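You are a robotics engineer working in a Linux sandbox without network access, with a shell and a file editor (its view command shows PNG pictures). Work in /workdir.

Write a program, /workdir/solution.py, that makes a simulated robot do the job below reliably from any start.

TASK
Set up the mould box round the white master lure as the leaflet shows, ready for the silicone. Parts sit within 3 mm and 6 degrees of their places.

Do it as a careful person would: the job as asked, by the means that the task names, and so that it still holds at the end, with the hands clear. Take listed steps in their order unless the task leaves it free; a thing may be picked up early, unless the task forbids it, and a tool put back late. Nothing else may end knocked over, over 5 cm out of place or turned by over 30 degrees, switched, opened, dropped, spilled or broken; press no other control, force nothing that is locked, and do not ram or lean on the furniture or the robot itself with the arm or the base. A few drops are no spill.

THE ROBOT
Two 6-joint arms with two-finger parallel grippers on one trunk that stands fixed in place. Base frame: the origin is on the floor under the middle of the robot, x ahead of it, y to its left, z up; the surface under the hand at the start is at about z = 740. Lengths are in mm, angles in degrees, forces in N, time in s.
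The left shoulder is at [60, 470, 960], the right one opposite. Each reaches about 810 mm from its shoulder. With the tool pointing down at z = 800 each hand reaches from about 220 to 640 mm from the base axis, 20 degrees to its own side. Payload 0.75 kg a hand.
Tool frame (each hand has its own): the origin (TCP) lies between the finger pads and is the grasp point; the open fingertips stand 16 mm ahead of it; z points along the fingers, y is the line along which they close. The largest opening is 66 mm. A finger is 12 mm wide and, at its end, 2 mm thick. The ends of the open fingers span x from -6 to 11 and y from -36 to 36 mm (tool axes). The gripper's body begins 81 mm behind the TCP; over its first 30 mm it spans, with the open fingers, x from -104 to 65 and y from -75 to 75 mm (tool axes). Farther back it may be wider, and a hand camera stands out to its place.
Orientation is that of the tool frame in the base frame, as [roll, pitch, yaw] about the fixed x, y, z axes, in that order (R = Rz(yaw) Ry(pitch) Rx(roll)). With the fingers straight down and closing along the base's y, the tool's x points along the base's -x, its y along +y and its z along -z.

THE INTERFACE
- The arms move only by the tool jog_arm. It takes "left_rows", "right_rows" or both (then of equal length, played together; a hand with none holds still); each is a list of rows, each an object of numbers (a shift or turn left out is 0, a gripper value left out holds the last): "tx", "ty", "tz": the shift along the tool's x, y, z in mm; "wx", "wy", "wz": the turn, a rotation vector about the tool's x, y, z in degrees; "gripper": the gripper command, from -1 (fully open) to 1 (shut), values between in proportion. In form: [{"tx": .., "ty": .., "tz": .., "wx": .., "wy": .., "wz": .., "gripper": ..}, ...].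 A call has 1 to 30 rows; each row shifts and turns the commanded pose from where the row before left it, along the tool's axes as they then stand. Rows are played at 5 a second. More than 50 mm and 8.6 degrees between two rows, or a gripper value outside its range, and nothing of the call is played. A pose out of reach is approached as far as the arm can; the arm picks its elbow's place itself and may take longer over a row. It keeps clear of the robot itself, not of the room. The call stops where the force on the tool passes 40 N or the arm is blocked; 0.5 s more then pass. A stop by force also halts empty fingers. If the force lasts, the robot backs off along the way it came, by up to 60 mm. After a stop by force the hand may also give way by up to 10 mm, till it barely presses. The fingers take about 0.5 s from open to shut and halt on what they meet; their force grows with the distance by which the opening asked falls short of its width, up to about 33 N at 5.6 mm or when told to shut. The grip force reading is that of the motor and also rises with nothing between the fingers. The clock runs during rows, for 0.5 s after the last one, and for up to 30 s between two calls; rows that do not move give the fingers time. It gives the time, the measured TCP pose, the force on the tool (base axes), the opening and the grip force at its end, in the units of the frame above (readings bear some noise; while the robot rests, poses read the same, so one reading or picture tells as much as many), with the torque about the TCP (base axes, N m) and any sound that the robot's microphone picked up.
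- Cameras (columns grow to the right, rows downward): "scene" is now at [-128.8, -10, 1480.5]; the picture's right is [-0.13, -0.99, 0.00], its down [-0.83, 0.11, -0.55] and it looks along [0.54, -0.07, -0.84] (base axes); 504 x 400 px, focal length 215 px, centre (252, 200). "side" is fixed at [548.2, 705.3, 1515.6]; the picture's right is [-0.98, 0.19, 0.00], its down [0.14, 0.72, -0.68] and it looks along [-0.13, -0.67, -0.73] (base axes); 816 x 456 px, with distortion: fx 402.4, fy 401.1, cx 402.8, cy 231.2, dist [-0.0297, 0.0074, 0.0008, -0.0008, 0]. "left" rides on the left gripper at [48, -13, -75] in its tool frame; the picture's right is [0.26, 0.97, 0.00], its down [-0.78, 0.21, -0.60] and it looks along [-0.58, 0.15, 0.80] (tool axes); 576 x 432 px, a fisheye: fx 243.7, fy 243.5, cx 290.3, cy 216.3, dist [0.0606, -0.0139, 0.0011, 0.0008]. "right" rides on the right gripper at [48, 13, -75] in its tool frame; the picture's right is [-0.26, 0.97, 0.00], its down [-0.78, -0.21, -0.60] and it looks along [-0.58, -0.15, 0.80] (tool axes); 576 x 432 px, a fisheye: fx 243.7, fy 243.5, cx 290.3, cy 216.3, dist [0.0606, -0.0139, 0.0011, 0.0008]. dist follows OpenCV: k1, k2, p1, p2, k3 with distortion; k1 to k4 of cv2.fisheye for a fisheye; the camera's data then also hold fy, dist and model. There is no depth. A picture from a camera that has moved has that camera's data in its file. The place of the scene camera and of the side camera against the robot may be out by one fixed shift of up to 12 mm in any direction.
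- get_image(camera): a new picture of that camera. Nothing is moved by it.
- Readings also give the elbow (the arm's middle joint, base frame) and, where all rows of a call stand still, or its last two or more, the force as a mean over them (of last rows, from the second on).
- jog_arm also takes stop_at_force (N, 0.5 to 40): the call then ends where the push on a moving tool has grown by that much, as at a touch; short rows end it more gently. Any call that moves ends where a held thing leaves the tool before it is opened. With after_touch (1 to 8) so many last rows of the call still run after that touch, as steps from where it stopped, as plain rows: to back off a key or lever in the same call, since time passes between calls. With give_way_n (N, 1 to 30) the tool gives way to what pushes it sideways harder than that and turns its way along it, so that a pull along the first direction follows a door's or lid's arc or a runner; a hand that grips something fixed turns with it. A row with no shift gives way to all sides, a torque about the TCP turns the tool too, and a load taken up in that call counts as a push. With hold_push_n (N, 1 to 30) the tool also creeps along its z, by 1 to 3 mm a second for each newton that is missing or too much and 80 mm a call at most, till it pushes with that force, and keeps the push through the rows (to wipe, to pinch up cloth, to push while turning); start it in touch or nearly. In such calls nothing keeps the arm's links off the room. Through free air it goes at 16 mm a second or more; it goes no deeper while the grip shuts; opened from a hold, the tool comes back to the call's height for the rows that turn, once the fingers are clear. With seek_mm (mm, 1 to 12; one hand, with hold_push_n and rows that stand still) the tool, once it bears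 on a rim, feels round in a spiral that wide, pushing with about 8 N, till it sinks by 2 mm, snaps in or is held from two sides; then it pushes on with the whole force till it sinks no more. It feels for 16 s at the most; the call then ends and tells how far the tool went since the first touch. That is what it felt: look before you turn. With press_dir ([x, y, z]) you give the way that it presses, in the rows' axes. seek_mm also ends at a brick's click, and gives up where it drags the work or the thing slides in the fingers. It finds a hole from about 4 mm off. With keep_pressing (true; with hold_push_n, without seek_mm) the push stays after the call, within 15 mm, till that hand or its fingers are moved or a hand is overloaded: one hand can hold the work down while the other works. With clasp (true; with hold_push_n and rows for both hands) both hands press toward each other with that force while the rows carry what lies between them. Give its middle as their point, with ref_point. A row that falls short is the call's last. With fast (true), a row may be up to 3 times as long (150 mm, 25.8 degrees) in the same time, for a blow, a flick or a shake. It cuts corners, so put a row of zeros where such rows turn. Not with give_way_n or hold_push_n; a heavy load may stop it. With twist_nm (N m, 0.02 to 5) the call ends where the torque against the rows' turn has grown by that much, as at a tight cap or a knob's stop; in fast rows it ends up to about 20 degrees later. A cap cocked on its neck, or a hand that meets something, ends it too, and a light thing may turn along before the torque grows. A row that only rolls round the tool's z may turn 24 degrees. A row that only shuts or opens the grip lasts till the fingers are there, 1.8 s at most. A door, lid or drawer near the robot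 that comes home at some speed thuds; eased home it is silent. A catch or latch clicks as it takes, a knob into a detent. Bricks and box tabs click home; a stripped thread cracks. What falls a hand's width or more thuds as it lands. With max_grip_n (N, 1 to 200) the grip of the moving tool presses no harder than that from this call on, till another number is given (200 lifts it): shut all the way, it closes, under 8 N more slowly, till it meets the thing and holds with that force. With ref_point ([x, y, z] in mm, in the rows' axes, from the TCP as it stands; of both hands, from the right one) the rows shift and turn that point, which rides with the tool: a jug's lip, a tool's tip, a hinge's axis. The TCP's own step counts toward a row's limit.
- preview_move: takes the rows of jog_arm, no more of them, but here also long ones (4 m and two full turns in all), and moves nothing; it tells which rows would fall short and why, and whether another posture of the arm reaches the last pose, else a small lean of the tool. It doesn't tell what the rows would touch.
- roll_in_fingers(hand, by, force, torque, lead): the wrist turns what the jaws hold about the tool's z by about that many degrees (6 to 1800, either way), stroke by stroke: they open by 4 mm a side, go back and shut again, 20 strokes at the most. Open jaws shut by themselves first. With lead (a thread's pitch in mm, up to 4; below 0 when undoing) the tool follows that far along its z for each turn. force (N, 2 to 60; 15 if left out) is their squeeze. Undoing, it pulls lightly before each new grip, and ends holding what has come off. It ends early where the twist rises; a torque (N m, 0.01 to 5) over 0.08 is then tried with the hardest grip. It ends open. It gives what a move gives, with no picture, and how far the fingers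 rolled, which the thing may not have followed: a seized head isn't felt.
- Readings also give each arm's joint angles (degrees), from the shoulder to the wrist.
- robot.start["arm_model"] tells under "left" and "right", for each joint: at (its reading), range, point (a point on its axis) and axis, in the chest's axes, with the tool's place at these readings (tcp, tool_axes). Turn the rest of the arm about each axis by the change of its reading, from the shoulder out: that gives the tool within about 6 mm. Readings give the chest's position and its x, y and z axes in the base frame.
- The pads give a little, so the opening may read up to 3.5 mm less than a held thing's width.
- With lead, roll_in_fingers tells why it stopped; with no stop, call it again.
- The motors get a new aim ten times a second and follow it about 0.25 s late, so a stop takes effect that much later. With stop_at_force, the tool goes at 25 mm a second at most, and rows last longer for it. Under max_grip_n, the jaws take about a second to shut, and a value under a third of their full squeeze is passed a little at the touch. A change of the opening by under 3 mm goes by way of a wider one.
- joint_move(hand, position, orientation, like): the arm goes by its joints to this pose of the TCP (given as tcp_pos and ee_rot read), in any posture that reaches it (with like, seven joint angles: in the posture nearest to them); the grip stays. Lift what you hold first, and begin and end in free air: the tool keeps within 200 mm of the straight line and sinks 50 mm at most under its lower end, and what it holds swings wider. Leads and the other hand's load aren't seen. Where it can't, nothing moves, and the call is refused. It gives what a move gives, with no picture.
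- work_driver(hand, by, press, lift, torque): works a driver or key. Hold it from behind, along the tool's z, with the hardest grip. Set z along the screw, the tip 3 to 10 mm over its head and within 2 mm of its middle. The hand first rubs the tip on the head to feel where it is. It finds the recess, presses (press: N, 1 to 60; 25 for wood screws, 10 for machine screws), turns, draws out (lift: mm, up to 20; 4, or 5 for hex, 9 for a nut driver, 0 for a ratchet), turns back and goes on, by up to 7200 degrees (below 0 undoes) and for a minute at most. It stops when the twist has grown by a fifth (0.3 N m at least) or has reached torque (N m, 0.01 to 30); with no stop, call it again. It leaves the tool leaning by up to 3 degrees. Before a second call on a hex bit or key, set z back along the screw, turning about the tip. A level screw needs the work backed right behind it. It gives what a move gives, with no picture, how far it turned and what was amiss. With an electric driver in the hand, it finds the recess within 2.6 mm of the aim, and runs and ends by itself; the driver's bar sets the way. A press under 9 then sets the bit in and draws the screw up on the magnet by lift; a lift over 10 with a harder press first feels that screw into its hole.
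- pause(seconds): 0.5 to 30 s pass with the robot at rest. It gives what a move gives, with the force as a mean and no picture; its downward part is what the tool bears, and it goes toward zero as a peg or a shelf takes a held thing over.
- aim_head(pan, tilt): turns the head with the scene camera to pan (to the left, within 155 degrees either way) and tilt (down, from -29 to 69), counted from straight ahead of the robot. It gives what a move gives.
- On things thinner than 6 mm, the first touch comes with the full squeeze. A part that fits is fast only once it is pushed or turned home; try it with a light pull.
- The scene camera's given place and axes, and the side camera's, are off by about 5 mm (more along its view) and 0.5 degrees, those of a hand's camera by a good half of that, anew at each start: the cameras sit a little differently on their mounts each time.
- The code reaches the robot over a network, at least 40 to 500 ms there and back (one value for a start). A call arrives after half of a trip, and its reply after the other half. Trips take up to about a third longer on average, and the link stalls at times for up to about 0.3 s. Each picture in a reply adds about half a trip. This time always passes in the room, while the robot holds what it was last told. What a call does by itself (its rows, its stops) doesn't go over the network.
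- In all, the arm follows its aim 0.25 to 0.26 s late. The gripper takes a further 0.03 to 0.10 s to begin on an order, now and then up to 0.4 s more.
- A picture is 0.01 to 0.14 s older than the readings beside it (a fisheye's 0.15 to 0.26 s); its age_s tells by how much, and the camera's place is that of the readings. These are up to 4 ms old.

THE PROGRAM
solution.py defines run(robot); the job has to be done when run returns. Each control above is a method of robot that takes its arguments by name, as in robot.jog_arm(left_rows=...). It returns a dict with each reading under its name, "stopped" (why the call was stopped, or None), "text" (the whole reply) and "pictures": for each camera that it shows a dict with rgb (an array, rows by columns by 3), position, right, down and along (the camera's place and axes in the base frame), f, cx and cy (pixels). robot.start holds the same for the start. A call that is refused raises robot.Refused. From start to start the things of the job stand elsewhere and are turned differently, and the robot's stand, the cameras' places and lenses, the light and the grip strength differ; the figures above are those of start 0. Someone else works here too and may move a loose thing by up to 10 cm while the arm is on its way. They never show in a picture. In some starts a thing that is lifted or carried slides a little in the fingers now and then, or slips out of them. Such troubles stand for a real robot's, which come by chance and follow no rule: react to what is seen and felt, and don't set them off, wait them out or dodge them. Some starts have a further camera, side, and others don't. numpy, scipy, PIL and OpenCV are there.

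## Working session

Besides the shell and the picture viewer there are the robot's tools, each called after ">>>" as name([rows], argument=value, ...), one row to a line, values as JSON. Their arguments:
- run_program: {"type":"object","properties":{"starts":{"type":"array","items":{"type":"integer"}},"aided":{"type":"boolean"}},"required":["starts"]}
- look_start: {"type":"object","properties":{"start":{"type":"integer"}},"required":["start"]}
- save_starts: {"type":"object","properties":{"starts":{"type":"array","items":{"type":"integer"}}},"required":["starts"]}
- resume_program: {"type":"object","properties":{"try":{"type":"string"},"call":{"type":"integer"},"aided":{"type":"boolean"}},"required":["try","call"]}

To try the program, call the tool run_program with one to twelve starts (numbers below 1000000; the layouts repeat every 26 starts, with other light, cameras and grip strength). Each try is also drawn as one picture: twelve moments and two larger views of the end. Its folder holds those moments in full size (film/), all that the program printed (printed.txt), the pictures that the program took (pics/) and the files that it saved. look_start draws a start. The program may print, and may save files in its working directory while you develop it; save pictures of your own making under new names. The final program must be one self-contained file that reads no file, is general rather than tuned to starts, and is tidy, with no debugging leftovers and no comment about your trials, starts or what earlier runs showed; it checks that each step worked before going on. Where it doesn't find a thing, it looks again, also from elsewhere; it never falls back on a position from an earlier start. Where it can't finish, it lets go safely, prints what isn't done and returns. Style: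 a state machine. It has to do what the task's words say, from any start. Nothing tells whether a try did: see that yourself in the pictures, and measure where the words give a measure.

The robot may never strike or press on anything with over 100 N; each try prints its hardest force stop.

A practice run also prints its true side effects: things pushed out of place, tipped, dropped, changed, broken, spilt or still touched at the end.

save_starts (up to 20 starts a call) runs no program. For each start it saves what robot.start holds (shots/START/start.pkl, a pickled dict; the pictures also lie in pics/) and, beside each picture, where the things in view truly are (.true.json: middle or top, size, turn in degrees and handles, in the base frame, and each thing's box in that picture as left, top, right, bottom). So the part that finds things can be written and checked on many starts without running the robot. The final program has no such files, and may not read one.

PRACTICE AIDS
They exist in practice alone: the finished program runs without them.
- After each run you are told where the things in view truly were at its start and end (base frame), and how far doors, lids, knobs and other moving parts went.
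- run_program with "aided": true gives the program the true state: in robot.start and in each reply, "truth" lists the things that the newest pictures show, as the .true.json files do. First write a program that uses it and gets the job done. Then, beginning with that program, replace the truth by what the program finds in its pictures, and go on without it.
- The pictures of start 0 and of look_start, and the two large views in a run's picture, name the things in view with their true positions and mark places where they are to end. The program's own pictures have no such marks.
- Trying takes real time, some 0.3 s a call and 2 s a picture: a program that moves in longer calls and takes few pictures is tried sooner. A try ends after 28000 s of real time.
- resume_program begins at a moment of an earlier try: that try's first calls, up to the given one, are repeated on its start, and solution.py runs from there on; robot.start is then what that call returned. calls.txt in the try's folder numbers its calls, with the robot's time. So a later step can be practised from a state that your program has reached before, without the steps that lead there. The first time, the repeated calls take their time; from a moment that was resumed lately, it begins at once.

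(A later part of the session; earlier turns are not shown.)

```bash
cd /workdir && cat parts/90_dev.py && cat tmp/p1.py && cat tmp/p3.py && cat tmp/ed.py && cat parts/25_parts.py
```

```text
# ================================================================ DEV ONLY
import resource, pickle, time, os, sys, traceback
np.set_printoptions(suppress=True, linewidth=220, precision=1, floatmode='fixed')
def heading(v): return np.degrees(np.arctan2(v[1], v[0]))
DEV = dict(limit=1500, skip=())
_LOG, _EV, _S = open('log.txt', 'w', buffering=1), [], dict(clock=0, truth=[], calls=0, pics=0, job=None, t0=time.time())
_NAMES = {'parting bed': 'bed', 'master lure': 'lure', 'sprue wedge': 'wedge', 'brass key peg': 'peg', 'grooved corner post': 'post',
          'long mould wall': 'long wall', 'short mould wall': 'short wall', 'mould plate': 'plate'}
_SH = {id(k.shape): n for n, k in KINDS.items()} | {id(s): n for n, s in LANDMARKS.items()} | {id(ROOM): 'room', id(LEAFLET): 'leaflet'}
def _note(*a): print('%6.1f c%d' % (_S['clock'], _S['calls']), *a, file=_LOG)
class _Stop(Exception): pass
class _Proxy:
    def __init__(s, r): s.r, s.start, s.Refused = r, r.start, r.Refused
    def __getattr__(s, n):
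        def call(**k):
            if _S['clock'] > DEV['limit']: raise _Stop()
            r = getattr(s.r, n)(**k); _S['calls'] += 1; _S['clock'] = r.get('clock', _S['clock']); _S['truth'] = r.get('truth') or _S['truth']
            if n == 'get_image': _S['pics'] += 1
            if r.get('stopped') or 'seek_mm' in k or 'short by' in r['text'] or 'heard' in r['text'] or 'sound' in r['text']:
                _note('   !', n, r.get('stopped'), ' / '.join(l for l in r['text'].split('\n') if not l.startswith(('left_', 'right_', 'chest', 'head', 'clock', 'truth')))[:420])
            _EV.append(('call', _S['calls'], n, {a: b for a, b in k.items() if 'rows' not in a}, {a: b for a, b in r.items() if a not in ('pictures', 'text', 'truth')}))
            return r
        return call
def _true(name, T):
    c = [t for t in _S['truth'] if _NAMES.get(t['name']) == name]
    return min(c, key=lambda t: norm(T[:3, 3] - t['centre'])) if c else None
def _rel(name, T):
    """truth of a part against its seat, in the true plate's frame"""
    t, p, P = _true(name, T), _true('plate', T), _S['job'].scene.fixtures['plate'][1]
    if not t or not p: return 'T?'
    return 'TRUE %s t%d' % (np.array(t['centre']) - p['centre'] - (T[:3, 3] - P[:3, 3]), t['tilt'])
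_look = Arm.look
def _look2(s):
    v = _look(s); v.n = _S['pics']; v.call = _S['calls']
    _EV.append(('view', v.n, s.hand, v.joints, v.opening, v.pose.copy(), s.mount, s.tint, cv2.imencode('.jpg', v.rgb, [1, 96])[1], (v.focal, v.centre, v.dist), _S['truth'])); return v
Arm.look = _look2
_locate = locate
def locate(shape, T, views, spread, blockers=(), tries=1):
    m = _locate(shape, T, views, spread, blockers, tries)
    if len(views) == 1 and hasattr(views[0], 'n'): name = 'assembly' if shape is _S.get('assembly') else _SH.get(id(shape)); _EV.append(('match', views[0].n, name, T, m.pose, m.score, m.count, views[0].pose.copy(), spread)); _S['m', name] = m
    return m
def _wrap(name, after):
    f = getattr(Job, name)
    def g(s, *a, **k):
        _S['job'] = s
        try: r = f(s, *a, **k)
        except Setback as e:
            if name.upper() in State.__members__: _note(name.upper(), 'SETBACK', e, 'p%d' % _S['pics'])
            raise
        after(s, r); return r
    setattr(Job, name, g)
def _sc(n): m = _S.get(('m', n)); return '%.2f/%d' % (m.score, m.count) if m else '-'
def _survey(s, r):
    _note('SURVEY', 'p%d' % _S['pics'], len(s.calibration.sightings), 'sightings', s.calibration.values[:30], 'real %.0f' % (time.time() - _S['t0']), os.cpu_count())
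    for n, (_, T) in s.scene.fixtures.items(): _note('  ', n, T[:3, 3], '%.1f' % heading(T[:, 0]))
    _note('  ', *['%s %s t%.0f;' % (p.kind.name, p.pose[:3, 3].round().astype(int), angle(p.pose[:3, 2], Z)) for p in s.scene.parts])
    _EV.append(('scene', {n: T for n, (_, T) in s.scene.fixtures.items()}, [(p.kind.name, p.pose) for p in s.scene.parts], s.calibration.values))
    s.scene.steps = [st for st in s.scene.steps if st[0].kind.name not in DEV['skip']]
def _stop(x): return '%s tilt%.0f%s o%.0f%s' % (x.arm.hand[0], angle(x.tool[:3, 2], -Z) * np.sign(-x.tool[2, 0]), ' SKEW%s' % x.askew[3:] if x.askew.any() else '', x.opening, apply(x.grip, TIP).round().astype(int))
def _choose(s, r):
    if r is State.APPROACH: _note('CHOOSE', s.part.kind.name, s.part.pose[:3, 3], '->', s.place and s.place.poses[0][:2, 3], _stop(s.take), 'SPOT %s' % s.spot[:3, 3] if s.spot is not None else '', 'PASS' * s.passed, 'cpu %.0f' % time.process_time())
def _hold(s): return gap(shift(TIP), s.arm.hold @ s.take.grip @ shift(TIP))
def _approach(s, r):
    t = _true(s.part.kind.name, s.part.pose); _note('APPROACH', r.name, 'p%d' % _S['pics'], _sc(s.part.kind.name), s.part.pose[:3, 3], t and t['centre'])
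_set_back = Job.set_back
def _set_back2(s, state, trouble):
    if not isinstance(trouble, Setback): _note('FAULT', traceback.format_exc())
    return _set_back(s, state, trouble)
Job.set_back = _set_back2
_wrap('survey', _survey); _wrap('choose', _choose); _wrap('approach', _approach)
_fit_hold = Job.fit_hold
def _fit_hold2(s, view, hold, sigmas, tries=2):
    m = _fit_hold(s, view, hold, sigmas, tries)
    if sigmas[:2] == (1, .5): _S['firm'], _S['slid'] = '%.2f/%d' % (m.score, m.count), ''
    else: _S['slid'] = _S.get('slid', '') + '%.2f,' % m.score
    return m
Job.fit_hold = _fit_hold2
_check_hold = Job.check_hold
def _check_hold2(s, view):
    g = s.arm.gripped; _check_hold(s, view)
    _S['hold'] = 'hold %s %s %s%s o%.1f' % (_hold(s), _S['firm'], _S['slid'], ' SLID' * (g is not s.arm.gripped), s.arm.opening)
    if sys._getframe(1).f_code.co_name in ('sink', 'hand_over', 'set_down'): _note('    look p%d' % _S['pics'], _S['hold'], *([_now(s)] if sys._getframe(1).f_code.co_name == 'sink' else []))
Job.check_hold = _check_hold2
_wrap('grasp', lambda s, r: _note('GRASP', 'p%d' % _S['pics'], _S['hold'], 'F', s.arm.reply[s.arm.hand + '_grasp_force']))
def _seat(s): return s.scene.base_of(s.place) @ s.seat_pose
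def _now(s): return '%s %s' % (gap(s.drift @ _seat(s), s.arm.tool @ s.arm.hold), _rel(s.part.kind.name, _seat(s)))
_wrap('sound', lambda s, r: _note('    sounded', _hold(s)))
_wrap('hover', lambda s, r: _note('    hover', -s.offset(s.drift @ _seat(s))))
_wrap('sink', lambda s, r: _note('    sink ', -s.offset(s.drift @ _seat(s)), 'F', s.arm.reply[s.arm.hand + '_wrist_force']))
_wrap('observe_seat', lambda s, r: _note('  obs p%d' % _S['pics'], -s.offset(r), _sc('assembly'), _S['hold'], _rel(s.part.kind.name, _seat(s))))
for _n in ('search', 'seat', 'set_down', 'inspect', 'recover', 'finish', 'hand_over', 'align', 'examine'): _wrap(_n, lambda s, r, n=_n: n == 'seat' or _note(n.upper(), r and r.name, 'p%d' % _S['pics']))
_wrap('carry', lambda s, r: r is State.SEAT or _note('CARRY', r.name, _stop(s.leave), s.leave.pose[:3, 3], _stop(s.take) if r is State.HAND_OVER else ''))
_wrap('check', lambda s, r: _note('CHECK', s.part.kind.name, r.name, 'p%d' % _S['pics'], _sc(s.part.kind.name), _rel(s.part.kind.name, s.part.pose)))
_assembly = Scene.assembly
def _assembly2(s):
    shape, parts = _assembly(s); _S['assembly'] = shape; return shape, parts
Scene.assembly = _assembly2
_judge = Job.judge
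def _judge2(s, part, views):
    m, ok = _judge(s, part, views); off = misfit(part.kind, m.pose, part.pose)
    if not ok or sys._getframe(1).f_code.co_name == 'check': _note('  judge', part.kind.name, ok, '%.2f/%d' % (m.score, m.count), -off, np.array(foot_moves(part.kind, part.pose, off)), _sc('assembly'), _rel(part.kind.name, part.pose))
    return m, ok
Job.judge = _judge2
_slide = Job.slide
def _slide2(s, tool, **k):
    _slide(s, tool, **k); who = sys._getframe(1).f_code.co_name
    if who in ('tuck_in', 'feed_in', 'wiggle'): _note('    ' + who[:4], gap(s.drift @ _seat(s), s.arm.tool @ s.arm.hold), 'F', s.arm.reply[s.arm.hand + '_wrist_force'], 'o', s.arm.opening, s.arm.reply[s.arm.hand + '_grasp_force'])
Job.slide = _slide2
_follow = Arm.follow
def _follow2(s, waypoints, rest=1, free=True, **k):
    q0, sag, fr, s0 = s.joints, s.sag, s.friction, s.sense; r = _follow(s, waypoints, rest, free, **k)
    _EV.append(('follow', _S['calls'], s.hand, q0, waypoints[-1], s.aim, s.joints, s0, s.sense, sag, fr, free, r, sys._getframe(1).f_code.co_name)); return r
Arm.follow = _follow2
_ce = chamfer_evidence
def chamfer_evidence(T, view):
    e = _ce(T, view); _note('    chamfer p%d %.2f' % (view.n, e), 'a%.0f d%.0f' % (angle(view.eye - T[:3, 3], Z), norm(view.eye - T[:3, 3])), _rel('peg', T)); return e
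def run(robot):
    try: Job(_Proxy(robot)).run()
    except _Stop: _note('TIME UP')
    except Exception: _note(traceback.format_exc()); print(traceback.format_exc()[-150:])
    finally:
        pickle.dump(_EV, open('ev.pkl', 'wb')); j = _S['job']
        print('placed', sum(p.part is not None for p in j.scene.places), 'clock', _S['clock'], 'real %.0f cpu %.0f' % (time.time() - _S['t0'], time.process_time()), 'pics', _S['pics'], 'MB', resource.getrusage(0).ru_maxrss // 1024)
from off import *
import json
from scipy.spatial.transform import Rotation
def truth(s):
    T={}
    for c in ['side','scene','left','right']:
        for t in json.load(open(f'/workdir/shots/{s}/pics/000_{c}.true.json'))['things']: T[(t['name'],tuple(t['centre']))]=t
    return list(T.values())
KN={'parting bed':'bed','master lure':'lure','sprue wedge':'wedge','brass key peg':'peg','grooved corner post':'post','long mould wall':'long wall','short mould wall':'short wall'}
def tpose(t): return pose(rz(t['yaw'])@(ry(90) if t['tilt']>60 else np.eye(3)),t['centre'])
def scene_of(s):
    T=truth(s); sc=Scene(); pl=[t for t in T if t['name']=='mould plate'][0]
    if os.path.exists('fix%d.pkl'%s):
        F=pickle.load(open('fix%d.pkl'%s,'rb')); sc.fixtures|={n:(dict(LANDMARKS,room=ROOM,leaflet=LEAFLET)[n],F[n][1]) for n in F}
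    else:
        L=[t for t in T if 'long' in t['name']]; L.sort(key=lambda t:t['centre'][0]); y=L[0]['yaw']+90
        sc.fixtures|={'room':(ROOM,shift(247,-720,740)),'walls board':(WALLS_BOARD,pose(rz(y),(*L[0]['centre'][:2],749))@shift(-50,0,0))}
    sc.fixtures['plate']=(PLATE,pose(rz(pl['yaw']),(*pl['centre'][:2],TABLE+PLATE_TOP)))
    sc.parts=[Part(KN[t['name']],tpose(t)) for t in T if t['name'] in KN]
    return sc
def desc(x):
    d=apply(x.grip,TIP); return '%s%d@%d'%(x.arm.hand[0],angle(x.grip[:3,2],-Z)*np.sign(-x.grip[0,2]+1e-9),d[0])+('s%.0f'%norm(x.askew) if x.askew.any() else '')
def carry_out(sc,arms,e):
    """follows an errand as the job would; returns a description"""
    part,place,stop=e.part,e.place,e.take; txt=desc(stop); passed=e.passed
    if e.spot is not None: part.pose=e.spot; return txt+'v',False
    around=Obstacles(sc.things([part]))
    for _ in range(3):
        direct=not passed and Station(part.kind,sc.seats(place),[stop.arm],around,LEAVING,stop).cheapest()
        if direct: part.pose=direct.pose; part.place,place.part=place,part; return txt,True
        other=[a for a in arms if a is not stop.arm][0]
        cost,_,give,take=plan_hand_over(sc,part,[(0,stop)],other,Station(part.kind,sc.seats(place),arms,around,LEAVING))
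        if not give: break
        stop.arm.joints=stop.arm.joints_for(give.tool); stop.arm.part,stop.arm.hold,stop.arm.opening=part,inv(give.grip),give.width; other.joints=other.home.copy(); other.opening=take.opening
        try: route(sc.things([part])+stop.arm.things(),other,other.joints_for(drawn_back(other,take.tool)[1]))
        except Setback: txt+=' NOROUTE'
        other.joints=other.joints_for(drawn_back(other,take.tool)[1])
        try: route(sc.things([part])+stop.arm.things(),other,other.joints_for(drawn_back(other,take.tool)[0]))
        except Setback: txt+=' NOHOVER'
        stop.arm.part=None; stop.arm.joints=stop.arm.joints_for(drawn_back(stop.arm,give.tool)[1]); stop.arm.opening=give.opening
        other.joints=other.joints_for(take.tool); other.part,other.hold=part,inv(take.grip)
        try: route(sc.things([part])+other.things(),stop.arm,stop.arm.home)
        except Setback: txt+=' NOHOME'
        other.part=None
        stop,passed=take,False; txt+='>%s(%.0f)'%(desc(take),cost)
    part.pose=sc.seats(place)[0]; part.place,place.part=place,part; return txt+' STUCK',True
if __name__=='__main__':
  st=pickle.load(open('/workdir/shots/0/start.pkl','rb')); arms=[Arm(Fake(st),h) for h in HANDS]
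  for s in map(int,sys.argv[1:]):
    sc=scene_of(s); txt=[]; t0=time.time()
    for places in sc.steps:
        k=places[0].kind; w=[]
        while any(p.part is None for p in places):
            loose=[p for p in sc.parts if p.kind is k and not p.place]; free=[p for p in places if p.part is None]
            e=plan(sc,arms,loose,free) or plan_clearing(sc,arms,loose[0])
            if e is None or len(w)>12: w.append('NONE'); loose[0].pose=sc.seats(free[0])[0]; loose[0].place,free[0].part=free[0],loose[0]; continue
            d,done=carry_out(sc,arms,e); w.append(('CLEAR-' if not e.place else '')+(d if k.wall else d[0]+'v'*(not done)+'>'*d.count('>')))
        txt.append(k.name[:4]+' '+' '.join(w))
    print(s,'%.0fs'%(time.time()-t0),' | '.join(txt),flush=True)
from p1 import *
st=pickle.load(open('/workdir/shots/0/start.pkl','rb')); arms=[Arm(Fake(st),h) for h in HANDS]
for s in map(int,sys.argv[1:]):
    sc=scene_of(s); txt=[]; t0=time.time()
    for places in sc.steps:
        k=places[0].kind; w=[]
        while any(p.part is None for p in places):
            loose=[p for p in sc.parts if p.kind is k and not p.place]; free=[p for p in places if p.part is None]
            e=plan(sc,arms,loose,free) or plan_clearing(sc,arms,loose[0])
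            if e is None or len(w)>12: w.append('NONE'); loose[0].pose=sc.seats(free[0])[0]; loose[0].place,free[0].part=free[0],loose[0]; continue
            a=e.take.arm; a.joints=a.joints_for(e.take.tool); a.part,a.hold,a.opening=e.part,inv(e.take.tool)@e.part.pose,e.take.width
            m=sc.from_edge(e.part.pose[:3,3]); way=way_up(sc,sc.things([e.part]),a); m2=sc.from_edge((way[-1]@a.hold)[:3,3])
            a.joints=a.joints_for(way[-1]); around=Obstacles(sc.things([e.part])); held=Stop(a,None,inv(a.hold),None,e.take.width,None); note=''
            lv=spot_station(sc,e.part,[e.spot],[a],LEAVING,held=held).cheapest() if e.spot is not None else not e.passed and Station(k,sc.seats(e.place),[a],around,LEAVING,held).cheapest()
            if not lv and e.spot is None:
                lv=plan_hand_over(sc,e.part,[(0,held)],[b for b in arms if b is not a][0],Station(k,sc.seats(e.place),arms,around,LEAVING))[2]; note='H%.0f,%.0f'%(sc.from_edge(lv.pose[:3,3]),lv.pose[2,3]) if lv else 'H?'
            if lv:
                try:
                    Q=[a.joints]+route(sc.things([e.part]),a,a.joints_for(shift(0,0,k.rise*(not note))@lv.tool))
                    M=[sc.from_edge((a.tool_at(p+(q-p)*u)@a.hold)[:3,3]) for p,q in zip(Q,Q[1:]) for u in np.linspace(0,1,20)]
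                    if min(M)<min(M[0],M[-1],100)-8: note+='!ROUTE%.0f'%min(M)
                except Setback: note+='!NOROUTE'
            a.part=None; a.joints=a.home.copy()
            d,done=carry_out(sc,arms,e)
            w.append(('CLEAR-' if not e.place else '')+d[0]+('[%.0f>%.0f]'%(m,m2) if m<100 else '')+('v%.0f'%sc.from_edge(e.spot[:3,3]) if not done else '')+'>'*d.count('>')+note+' STUCK'*('STUCK' in d))
        txt.append(k.name[:4]+' '+' '.join(w))
    print(s,'%.0fs'%(time.time()-t0),' | '.join(txt),flush=True)
def sub(f,a,b):
    f='/workdir/parts/'+f; s=open(f).read(); assert s.count(a)==1,(f,a,s.count(a)); open(f,'w').write(s.replace(a,b))
def between(f,a,b,new):
    f='/workdir/parts/'+f; s=open(f).read(); i=s.index(a); j=s.index(b,i) if b else len(s); open(f,'w').write(s[:i]+new+s[j:])
# ---------------------------------------------------------------- the parts, each about its own middle

TABLE, BOARD = 740., 749.
PLATE_TOP, RECESS_DEPTH, SOCKET_DEPTH = 11.25, 2.3, 11.
SOCKETS = [(x, y) for x in (103, -103) for y in (32, -32)]
BED_TOP, HOLE_DEPTH, POCKET_DEPTH, LURE_RISE = 8., 8.5, 6., 1.1
BED_RISE = 2 * BED_TOP - RECESS_DEPTH
HOLES = [(x, y) for x in (-79, 66.2) for y in (19, -19)]
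CAVITY_X = [-84.5, -83, -80, -76, -70, -62, -54, -45, -35, -25, -12, 0, 15, 30, 45, 58, 62, 65]
CAVITY_LEFT = [1.2, 3.5, 7.2, 9.9, 12.3, 14.7, 16.6, 18.6, 20.6, 21.2, 20.1, 18.4, 15.2, 11.8, 8.5, 5.5, 4.2, 1.8]
CAVITY_RIGHT = [-.8, -2.8, -5.5, -7.8, -11, -14.4, -16.4, -17.1, -17.5, -17.6, -17.2, -16.8, -14.6, -12, -9.6, -7.1, -5.4, -2.4]
# The lure's cross-sections: x, the middle in y, half the width, half the height.
LURE_SECTIONS = np.array([
    [-74.4, -73, -70, -65, -58, -48, -36, -22, -8, 8, 25, 42, 56, 65.7, 71.1, 74],
    [-1.8, -1.4, -.8, -.7, -1.3, -1.8, -1, .1, -.1, -.8, -1.7, -2.4, -2.6, -2.5, -2.2, -1.9],
    [1, 2.9, 5.8, 8.7, 11.7, 14.8, 16.8, 18.4, 18, 16.7, 13.2, 9.5, 7.3, 5.5, 4.1, 1.3],
    [1, 2.5, 4.2, 5.7, 7, 8.2, 8.8, 9.4, 9.1, 8.4, 7.1, 5.5, 4.2, 3.2, 2.2, .7]])


def plate_shape():
    top, floor = PLATE_TOP, PLATE_TOP - RECESS_DEPTH
    solids = [block((-135, 135), (-60, 60), (-top, top - SOCKET_DEPTH)), block((-92.5, 92.5), (-29.5, 29.5), (0, floor)),
              block((-100.5, 100.5), (-21.5, 21.5), (0, floor))]
    creases = [prism(rectangle(135, 60), -top, top, 4)]
    for s in (1, -1):
        solids += [block((-135, 135), (s * 42.5, s * 60), (0, top)), block((s * 113.5, s * 135), (-60, 60), (0, top)),
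                   block((-92.5, 92.5), (s * 29.5, s * 60), (0, top)), block((s * 100.5, s * 135), (-21.5, 21.5), (0, top))]
        for a, b, inward in (((-90, 29.5), (90, 29.5), -Y), ((100.5, -20), (100.5, 20), -X)):
            a, b = s * np.array(a), s * np.array(b)
            creases += [crease((*a, floor), (*b, floor), s * inward, s * inward, 4),
                        crease((*a, top), (*b, top), -s * inward, -s * inward, 4)]
    for x, y in SOCKETS:
        edge = rim(rectangle(10.5, 10.5, (x, y))[::-1], top)
        creases.append(edge[(np.abs(edge[:, 0]) > 100.5) | (np.abs(edge[:, 1]) > 29.5)])
    return Shape(solids, creases)


def bed_shape():
    corner = [(100, 21), (92.1, 21), (92.1, 29)]
    half = [(x, -y) for x, y in corner[::-1]] + corner
    cavity = list(zip(CAVITY_X, CAVITY_LEFT)) + list(zip(CAVITY_X, CAVITY_RIGHT))[::-1]
    pocket = [(69.2, 4.7), (98.5, 10.6), (98.5, -10.6), (69.2, -4.7)]
    holes = [cavity, pocket] + [circle(5, at)[::-1] for at in HOLES]
    return Shape([block((-100, 100), (-21, 21), (-8, 8)), block((-92.1, 92.1), (-29, 29), (-8, 8))],
                 [prism(half + [(-x, -y) for x, y in half], -8, 8, 3)] + [rim(np.array(h), BED_TOP, Z, 3) for h in holes])


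def lure_shape():
    """The lure as it lies on level ground, its tail a little down."""
    x, a = np.r_[-74.4, -74, np.arange(-73, 74, 2), 73.7, 74], np.arange(24) * np.pi / 12
    middle, width, height = (np.interp(x, LURE_SECTIONS[0], row)[:, None] for row in LURE_SECTIONS[1:])
    bulge = 1 + .07 * np.sin(2 * a) ** 2
    rings = np.stack([x[:, None] + 0 * a, middle + width * np.cos(a) * bulge, height * np.sin(a) * bulge], -1) @ ry(2).T
    return Shape([Solid(rings[i:j:4, ::3].reshape(-1, 3) * (1, .92, .92)) for i, j in ((1, 46), (45, 78))],
                 skin=[skin_of(rings)], berth=1.5)


def wedge_shape():
    points = np.array([(x, side * y, z - 9.5) for side in (1, -1) for x, y, z in (
        (-14.2, 3.8, 0), (14, 10.1, 0), (-14.2, 3.8, 9.9), (14, 10.1, 12.4), (-13.1, 2.8, 14.4), (12.3, 8, 18.8))])
    return Shape([Solid(points)], [polyhedron(points)])


def peg_shape():
    def ring(radius, z):
        return np.c_[circle(radius), np.full(16, z)]
    shoulder_rim = rim(circle(4.45), 8.6)
    shoulder_rim[:, 6:9] = unit(shoulder_rim[:, 9:] + .7 * Z)
    return Shape([Solid(np.vstack([ring(4.1, -10.5), ring(4.4, 8.6), ring(2.7, 10.7)]))],
                 [rim(circle(4.15), -10.5, -Z), shoulder_rim, rim(circle(2.7), 10.7)],
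                 [skin_of(np.array([ring(4.1 + .25 * k, -10 + 18 * k) for k in np.linspace(0, 1, 13)]))])


def post_shape():
    side = [(9.85, -9.85), (9.85, -3.2), (5.4, -3.2), (5.4, 3.2), (9.85, 3.2)]
    outline = [(rz(90 * k) @ (x, y, 0))[:2] for k in range(4) for x, y in side]
    bars = [block((s * 3.2, s * 9.85), (t * 3.2, t * 9.85), (-31, 31)) for s in (1, -1) for t in (1, -1)]
    return Shape([block((-5.4, 5.4), (-5.4, 5.4), (-31, 31))] + bars, [rounded(prism(outline, -31, 31, 1.5, 4), .2)])


def wall_shape(half):
    points = np.array([(s * x, t * y, z) for s in (1, -1) for t in (1, -1) for z in (25, -25)
                       for x, y in ((half - 1.3, 2.3), (half, 1.3))])
    return Shape([Solid(points)], [rounded(polyhedron(points, 2.5), .17)])


def board_shape(fittings):
    """A wooden board, its top at z = 0, with blocks (x, y, half length, half width, height) on it."""
    boxes = [((0, 0, 145, 120), -9, 0)] + [(f[:4], 0, f[4]) for f in fittings]
    return Shape([block((x - a, x + a), (y - b, y + b), (low, high)) for (x, y, a, b), low, high in boxes],
                 [prism(rectangle(a, b, (x, y)), low, high, 4) for (x, y, a, b), low, high in boxes])


PLATE, BED = plate_shape(), bed_shape()
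LURE, WEDGE, PEG, POST = lure_shape(), wedge_shape(), peg_shape(), post_shape()
LONG_WALL, SHORT_WALL = wall_shape(97.1), wall_shape(26.1)
PARTS_BOARD = board_shape([(100, 0, 15, 90, 7)])
WALLS_BOARD = board_shape([(-85, 0, 21, 105, 7)] + [(x + side * 7, end * y, 4, 15, 12) for side in (1, -1) for end in (1, -1)
                                                    for x, y in ((-15, 55), (50, 60), (115, 60))])
LANDMARKS = {'plate': PLATE, 'parts board': PARTS_BOARD, 'walls board': WALLS_BOARD}
RACK = [(kind, pose(rz(-90), (x, y, 28))) for kind, x, y in (
    ('short wall', -15, 55), ('short wall', -15, -55), ('long wall', 50, 0), ('long wall', 115, 0))]
```

View /workdir/runs/027_start228/film.png

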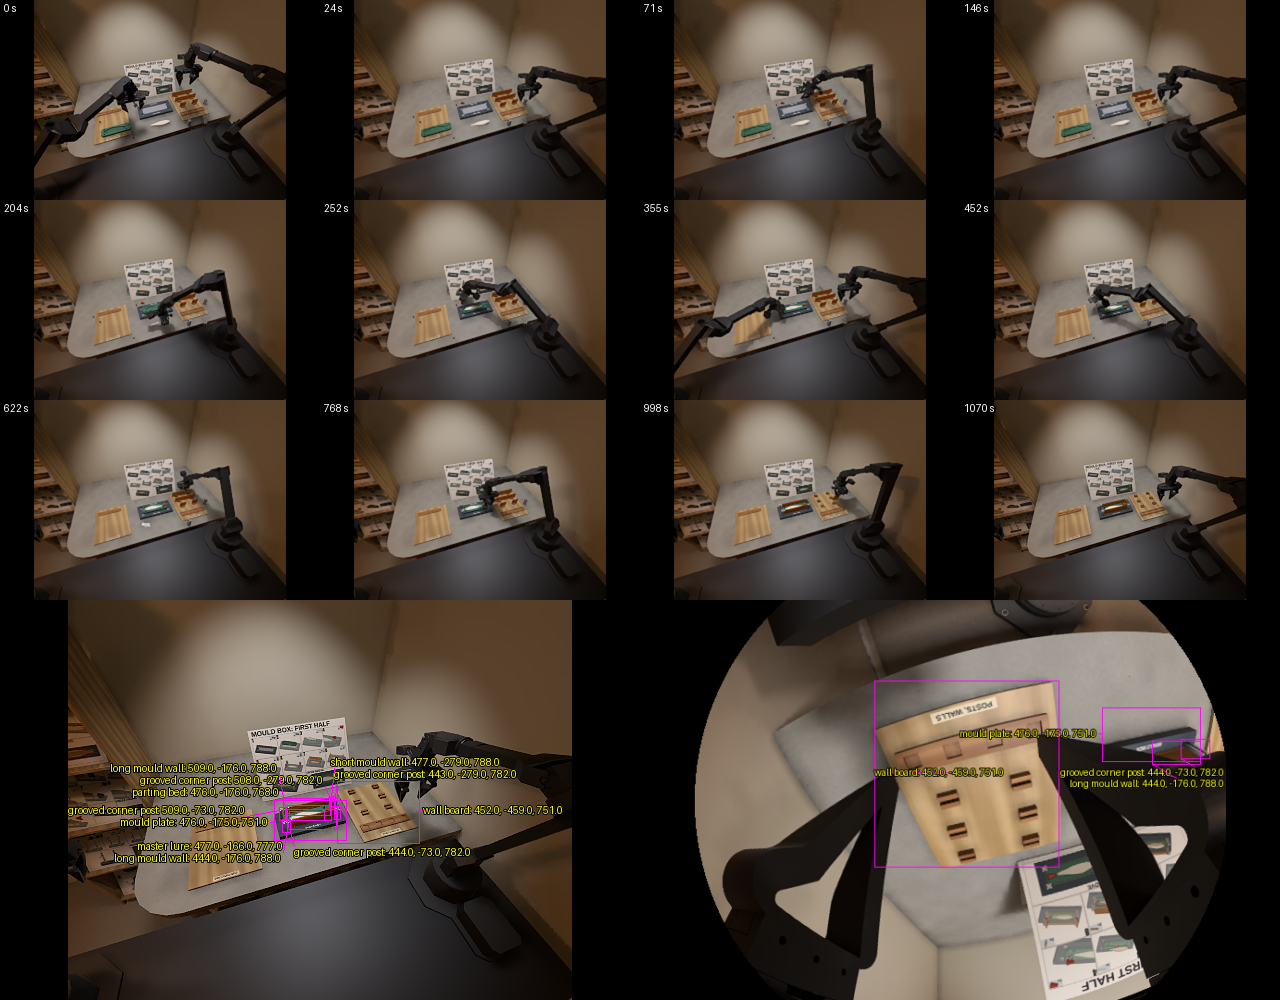

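View /workdir/runs/027_start226/film.png

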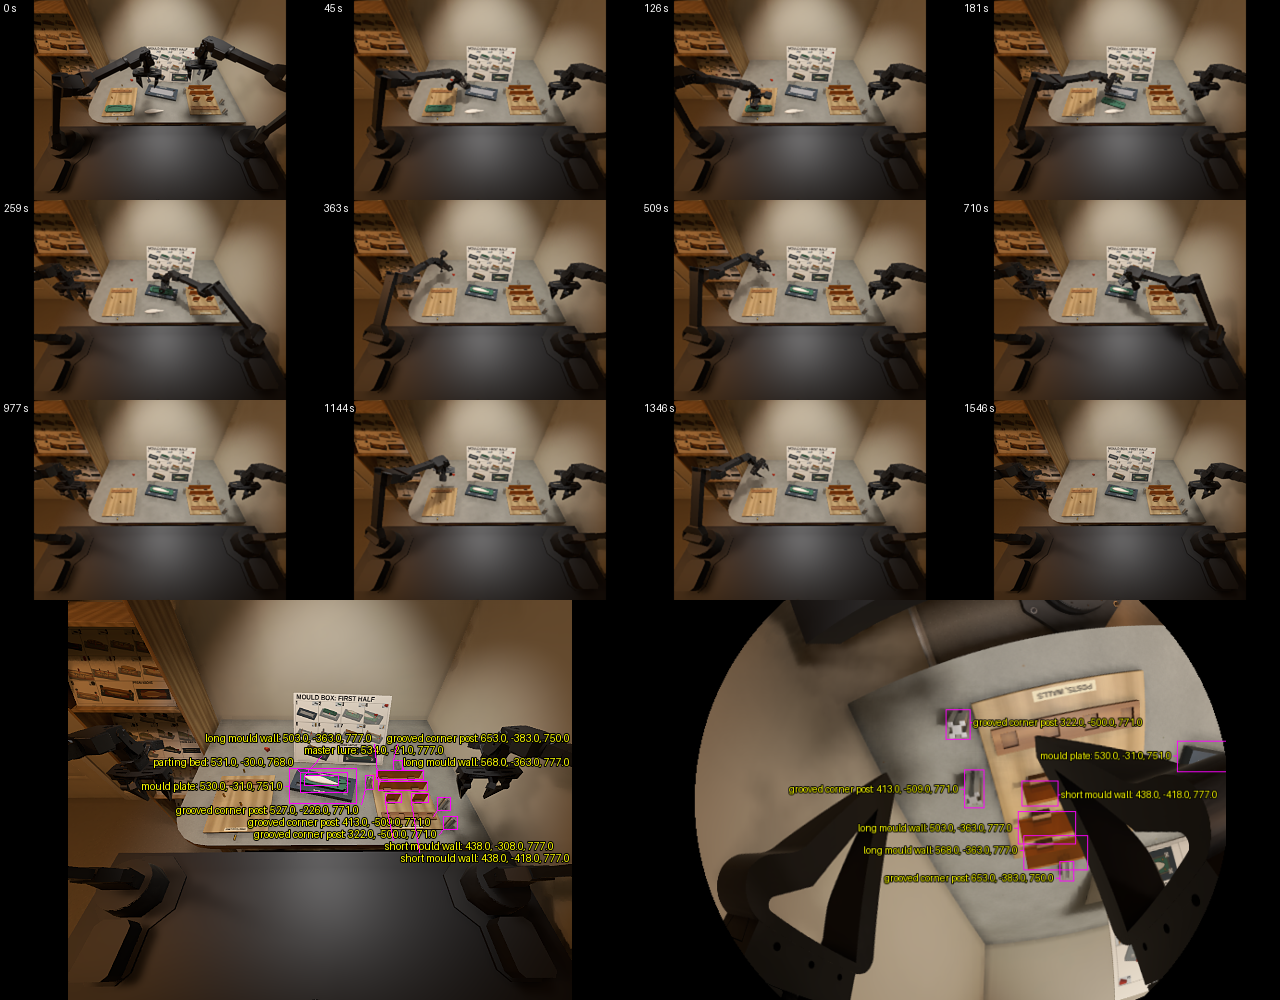

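```bash
cd /workdir && cat tmp/mont.py; ls runs/027_start228/pics | grep png | tail -3; cat runs/027_start228/printed.txt; n=$(ls runs/027_start228/pics | grep png | tail -1 | cut -c1-3); python3 - <<E
import glob,cv2,numpy as np
f=sorted(glob.glob('/workdir/runs/027_start228/pics/*.png'))[-4:]
im=[cv2.resize(cv2.imread(x),None,fx=1.3,fy=1.3) for x in f]
cv2.imwrite('/workdir/tmp/a.png',np.vstack([np.hstack(im[:2]),np.hstack(im[2:])]))
E
```

```text
import sys, json, glob, numpy as np
from PIL import Image, ImageDraw
run=sys.argv[1]; a,b=int(sys.argv[2]),int(sys.argv[3])
fs=[f for f in sorted(glob.glob(f'runs/{run}/pics/*.png')) if a<=int(f.split('/')[-1].split('_')[0])<=b]
cols=int(sys.argv[4]) if len(sys.argv)>4 else 4
W,H=(432,324)
im=Image.new('RGB',(W*cols,H*((len(fs)+cols-1)//cols)))
for i,f in enumerate(fs):
    p=Image.open(f).resize((W,H)); d=ImageDraw.Draw(p); j=json.load(open(f[:-4]+'.json'))
    pos=j.get('position',j.get('pos'))
    d.text((4,4),f.split('/')[-1]+' '+str([round(x) for x in pos]),fill=(255,255,0))
    im.paste(p,((i%cols)*W,(i//cols)*H))
im.save('tmp/a.png'); print(len(fs))
578_right.png
581_right.png
586_left.png
```

View /workdir/tmp/a.png

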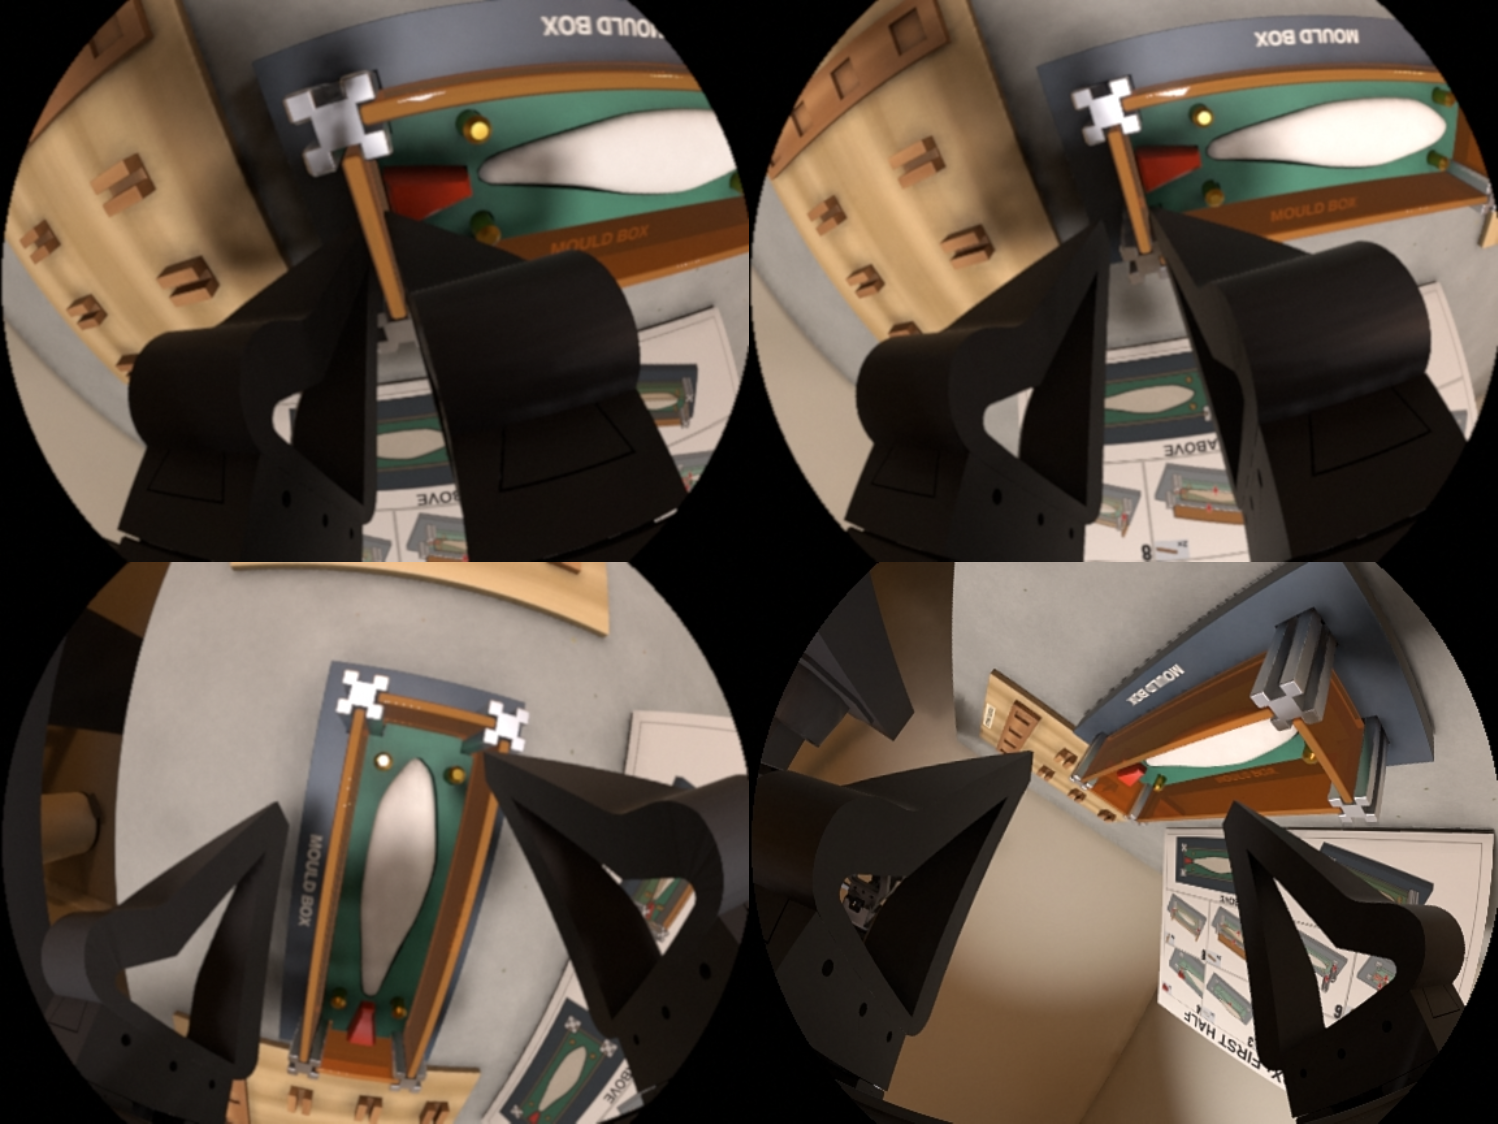

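```bash
cd /workdir && sed -n 1,171p parts/10_math.py; grep -n "levelled\|\.faces" parts/*.py
```

```text
"""Sets up the mould box round the master lure, in the leaflet's order: bed, lure, wedge, pegs, posts, long walls, short walls.

The hand cameras find every thing by fitting its edges to their pictures, and calibrate the arms on the plate and the boards.
The class Job, at the end, is the state machine:

    SURVEY -> CHOOSE -> APPROACH -> GRASP -> CARRY -> SEAT -> CHECK -> CHOOSE ... -> INSPECT -> FINISH

A part that one hand cannot take all the way goes by HAND_OVER or SET_DOWN. SEARCH looks again for a missing part, ALIGN and
EXAMINE see to a lure or a peg that is in doubt, and any step that fails leads to RECOVER. Lengths are in mm, angles in degrees.
"""
import collections
import copy
import enum
import itertools

import cv2
import numpy as np
from scipy.ndimage import gaussian_filter1d
from scipy.optimize import linear_sum_assignment
from scipy.spatial import ConvexHull
from scipy.spatial.distance import cdist
from scipy.spatial.transform import Rotation

cv2.setNumThreads(1)
RNG = np.random.default_rng(0)

# ---------------------------------------------------------------- poses

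X, Y, Z = np.eye(3)
FLAT = np.array([1, 1, 0, 0, 0, 1])
norm = np.linalg.norm


def unit(v):
    return v / (norm(v, axis=-1, keepdims=True) + 1e-12)


def rot(w):
    return cv2.Rodrigues(np.radians(np.asarray(w, float)))[0]


def rx(a):
    return rot(X * a)


def ry(a):
    return rot(Y * a)


def rz(a):
    return rot(Z * a)


def rotvec(R):
    return np.degrees(Rotation.from_matrix(R).as_rotvec())


def pose(R=None, p=(0, 0, 0)):
    T = np.eye(4)
    if R is not None:
        T[:3, :3] = R
    T[:3, 3] = p
    return T


def shift(*p):
    return pose(None, np.hstack(p))


def inv(T):
    return pose(T[:3, :3].T, -T[:3, :3].T @ T[:3, 3])


def apply(T, points):
    return np.asarray(points, float) @ T[:3, :3].T + T[:3, 3]


def step(d):
    """The pose that shifts by d[:3] and turns by d[3:]."""
    return pose(rot(d[3:]), d[:3])


def gap(A, B):
    """The step that leads from pose A to pose B, in A's axes."""
    D = inv(A) @ B
    return np.r_[D[:3, 3], rotvec(D[:3, :3])]


def nudge(T, d):
    """T shifted and turned about its own origin, along the base's axes."""
    return pose(rot(d[3:]) @ T[:3, :3], T[:3, 3] + d[:3])


def angle(a, b):
    return np.degrees(np.arccos(np.clip(unit(a) @ unit(b), -1, 1)))


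def ramp(x, low, high):
    return np.clip((x - low) / (high - low), 0, 1)


def turn_onto(a, b):
    """The least rotation that takes direction a to direction b."""
    return rot(unit(np.cross(a, b)) * angle(a, b))


# ---------------------------------------------------------------- the arms' kinematics

HANDS = {'left': -1, 'right': 1}
DOWN = np.diag([-1., 1, -1])
UPPER_ARM, ELBOW_BEND, FOREARM, WRIST_TO_TCP = 305.85, 11.225, 300., 199.75


def shoulder(hand):
    return np.array([60., -470. * HANDS[hand], 960.])


def links(hand, q):
    """The tool's pose, each joint's axis, and a point on each axis."""
    s, base = HANDS[hand], shoulder(hand)
    waist = rz(s * q[0])
    fore = waist @ ry(q[1] + q[2])
    rolled = fore @ rz(s * q[3])
    R = rolled @ ry(q[4]) @ rz(s * q[5])
    elbow = base + waist @ ry(q[1] + ELBOW_BEND)[:, 2] * UPPER_ARM
    wrist = elbow + fore[:, 2] * FOREARM
    axes = np.array([s * Z, waist[:, 1], waist[:, 1], s * fore[:, 2], rolled[:, 1], s * R[:, 2]])
    return pose(R, wrist + R[:, 2] * WRIST_TO_TCP), axes, np.array([base, base, elbow, wrist, wrist, wrist])


def forward(hand, q):
    return links(hand, q)[0]


def inverse(hand, T):
    """Joint angles for one tool pose or a stack of them; the elbow is straight where a pose is out of reach."""
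    s = HANDS[hand]
    w = T[..., :3, 3] - T[..., :3, 2] * WRIST_TO_TCP - shoulder(hand)
    c = np.clip(((w * w).sum(-1) - UPPER_ARM ** 2 - FOREARM ** 2) / (2 * UPPER_ARM * FOREARM), -1, 1)
    bend, waist = np.arccos(c), np.arctan2(w[..., 1], w[..., 0])
    lean = (np.arctan2(np.hypot(w[..., 0], w[..., 1]), w[..., 2])
            - np.arctan2(FOREARM * np.sin(bend), UPPER_ARM + FOREARM * c))
    across = np.stack([-np.sin(waist), np.cos(waist), 0 * waist], -1)
    fore = np.stack([np.cos(waist) * np.sin(lean + bend), np.sin(waist) * np.sin(lean + bend), np.cos(lean + bend)], -1)
    M = np.stack([np.cross(across, fore), across, fore], -2) @ T[..., :3, :3]
    q = np.stack([s * waist, lean, bend, s * np.arctan2(M[..., 1, 2], M[..., 0, 2]),
                  np.arccos(np.clip(M[..., 2, 2], -1, 1)), s * np.arctan2(M[..., 2, 1], -M[..., 2, 0])], -1)
    return np.degrees(q) + (0, -ELBOW_BEND, ELBOW_BEND, 0, 0, 0)


def strain(q, slack=0.):
    """How awkward postures are; infinite beyond the joints' ranges, at full stretch or with a straight wrist."""
    waist, lean, elbow, roll, pitch, spin = np.moveaxis(q, -1, 0)
    fold = 110 + 8 * np.cos(np.radians(spin))
    room = np.min([115 - np.abs(waist), 68.8 - lean, elbow - 23, 150 - elbow, 125 - np.abs(roll), pitch - 18, fold - pitch,
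                   166 - np.abs(spin)], 0)
    cost = (np.maximum([(48 - elbow) / 18, (40 - pitch) / 18, (lean - 64) / 3], 0) ** 2).sum(0) + .3 * (spin / 170) ** 4
    return np.where(room + slack > 0, cost, np.inf)


def gravity_load(hand, q):
    """The torque (N m) that the arm's own weight puts on each joint."""
    T, axes, points = links(hand, q)
    masses = ((1, .8, .3 * points[1] + .7 * points[2]), (2, .75, .4 * points[2] + .6 * points[3]),
              (5, .75, apply(T, (-20, 0, -100))))
    load = np.zeros(6)
    for last, mass, at in masses:
        load[:last + 1] += (np.cross(at - points, -9.81e-3 * mass * Z) * axes).sum(1)[:last + 1]
    return load


parts/40_scene.py:24:        self.faces = np.r_[np.eye(3), -np.eye(3)] if len(shape.skin) else shape.solids[0].planes[:, :3]
parts/40_scene.py:41:    def levelled(self, R):
parts/40_scene.py:43:        return turn_onto(min(self.faces @ R.T, key=lambda face: face[2]), -Z) @ R
parts/57_finder.py:143:                        [R @ KINDS['wedge'].levelled(rx(s * 90)) for R in turns(10) for s in (1, -1)])],
parts/57_finder.py:176:    flat, *leaning = rest_on(ground, kind, pose(kind.levelled(T[:3, :3]), T[:3, 3]))
parts/57_finder.py:187:    level = rest_on(ground, kind, pose(kind.levelled(part.pose[:3, :3]), part.pose[:3, 3]))[0]
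parts/60_planner.py:139:    now = kind.levelled(part.pose[:3, :3])
parts/70_job.py:494:        hanging = [kind.levelled(DOWN @ arm.hold[:3, :3])]
```

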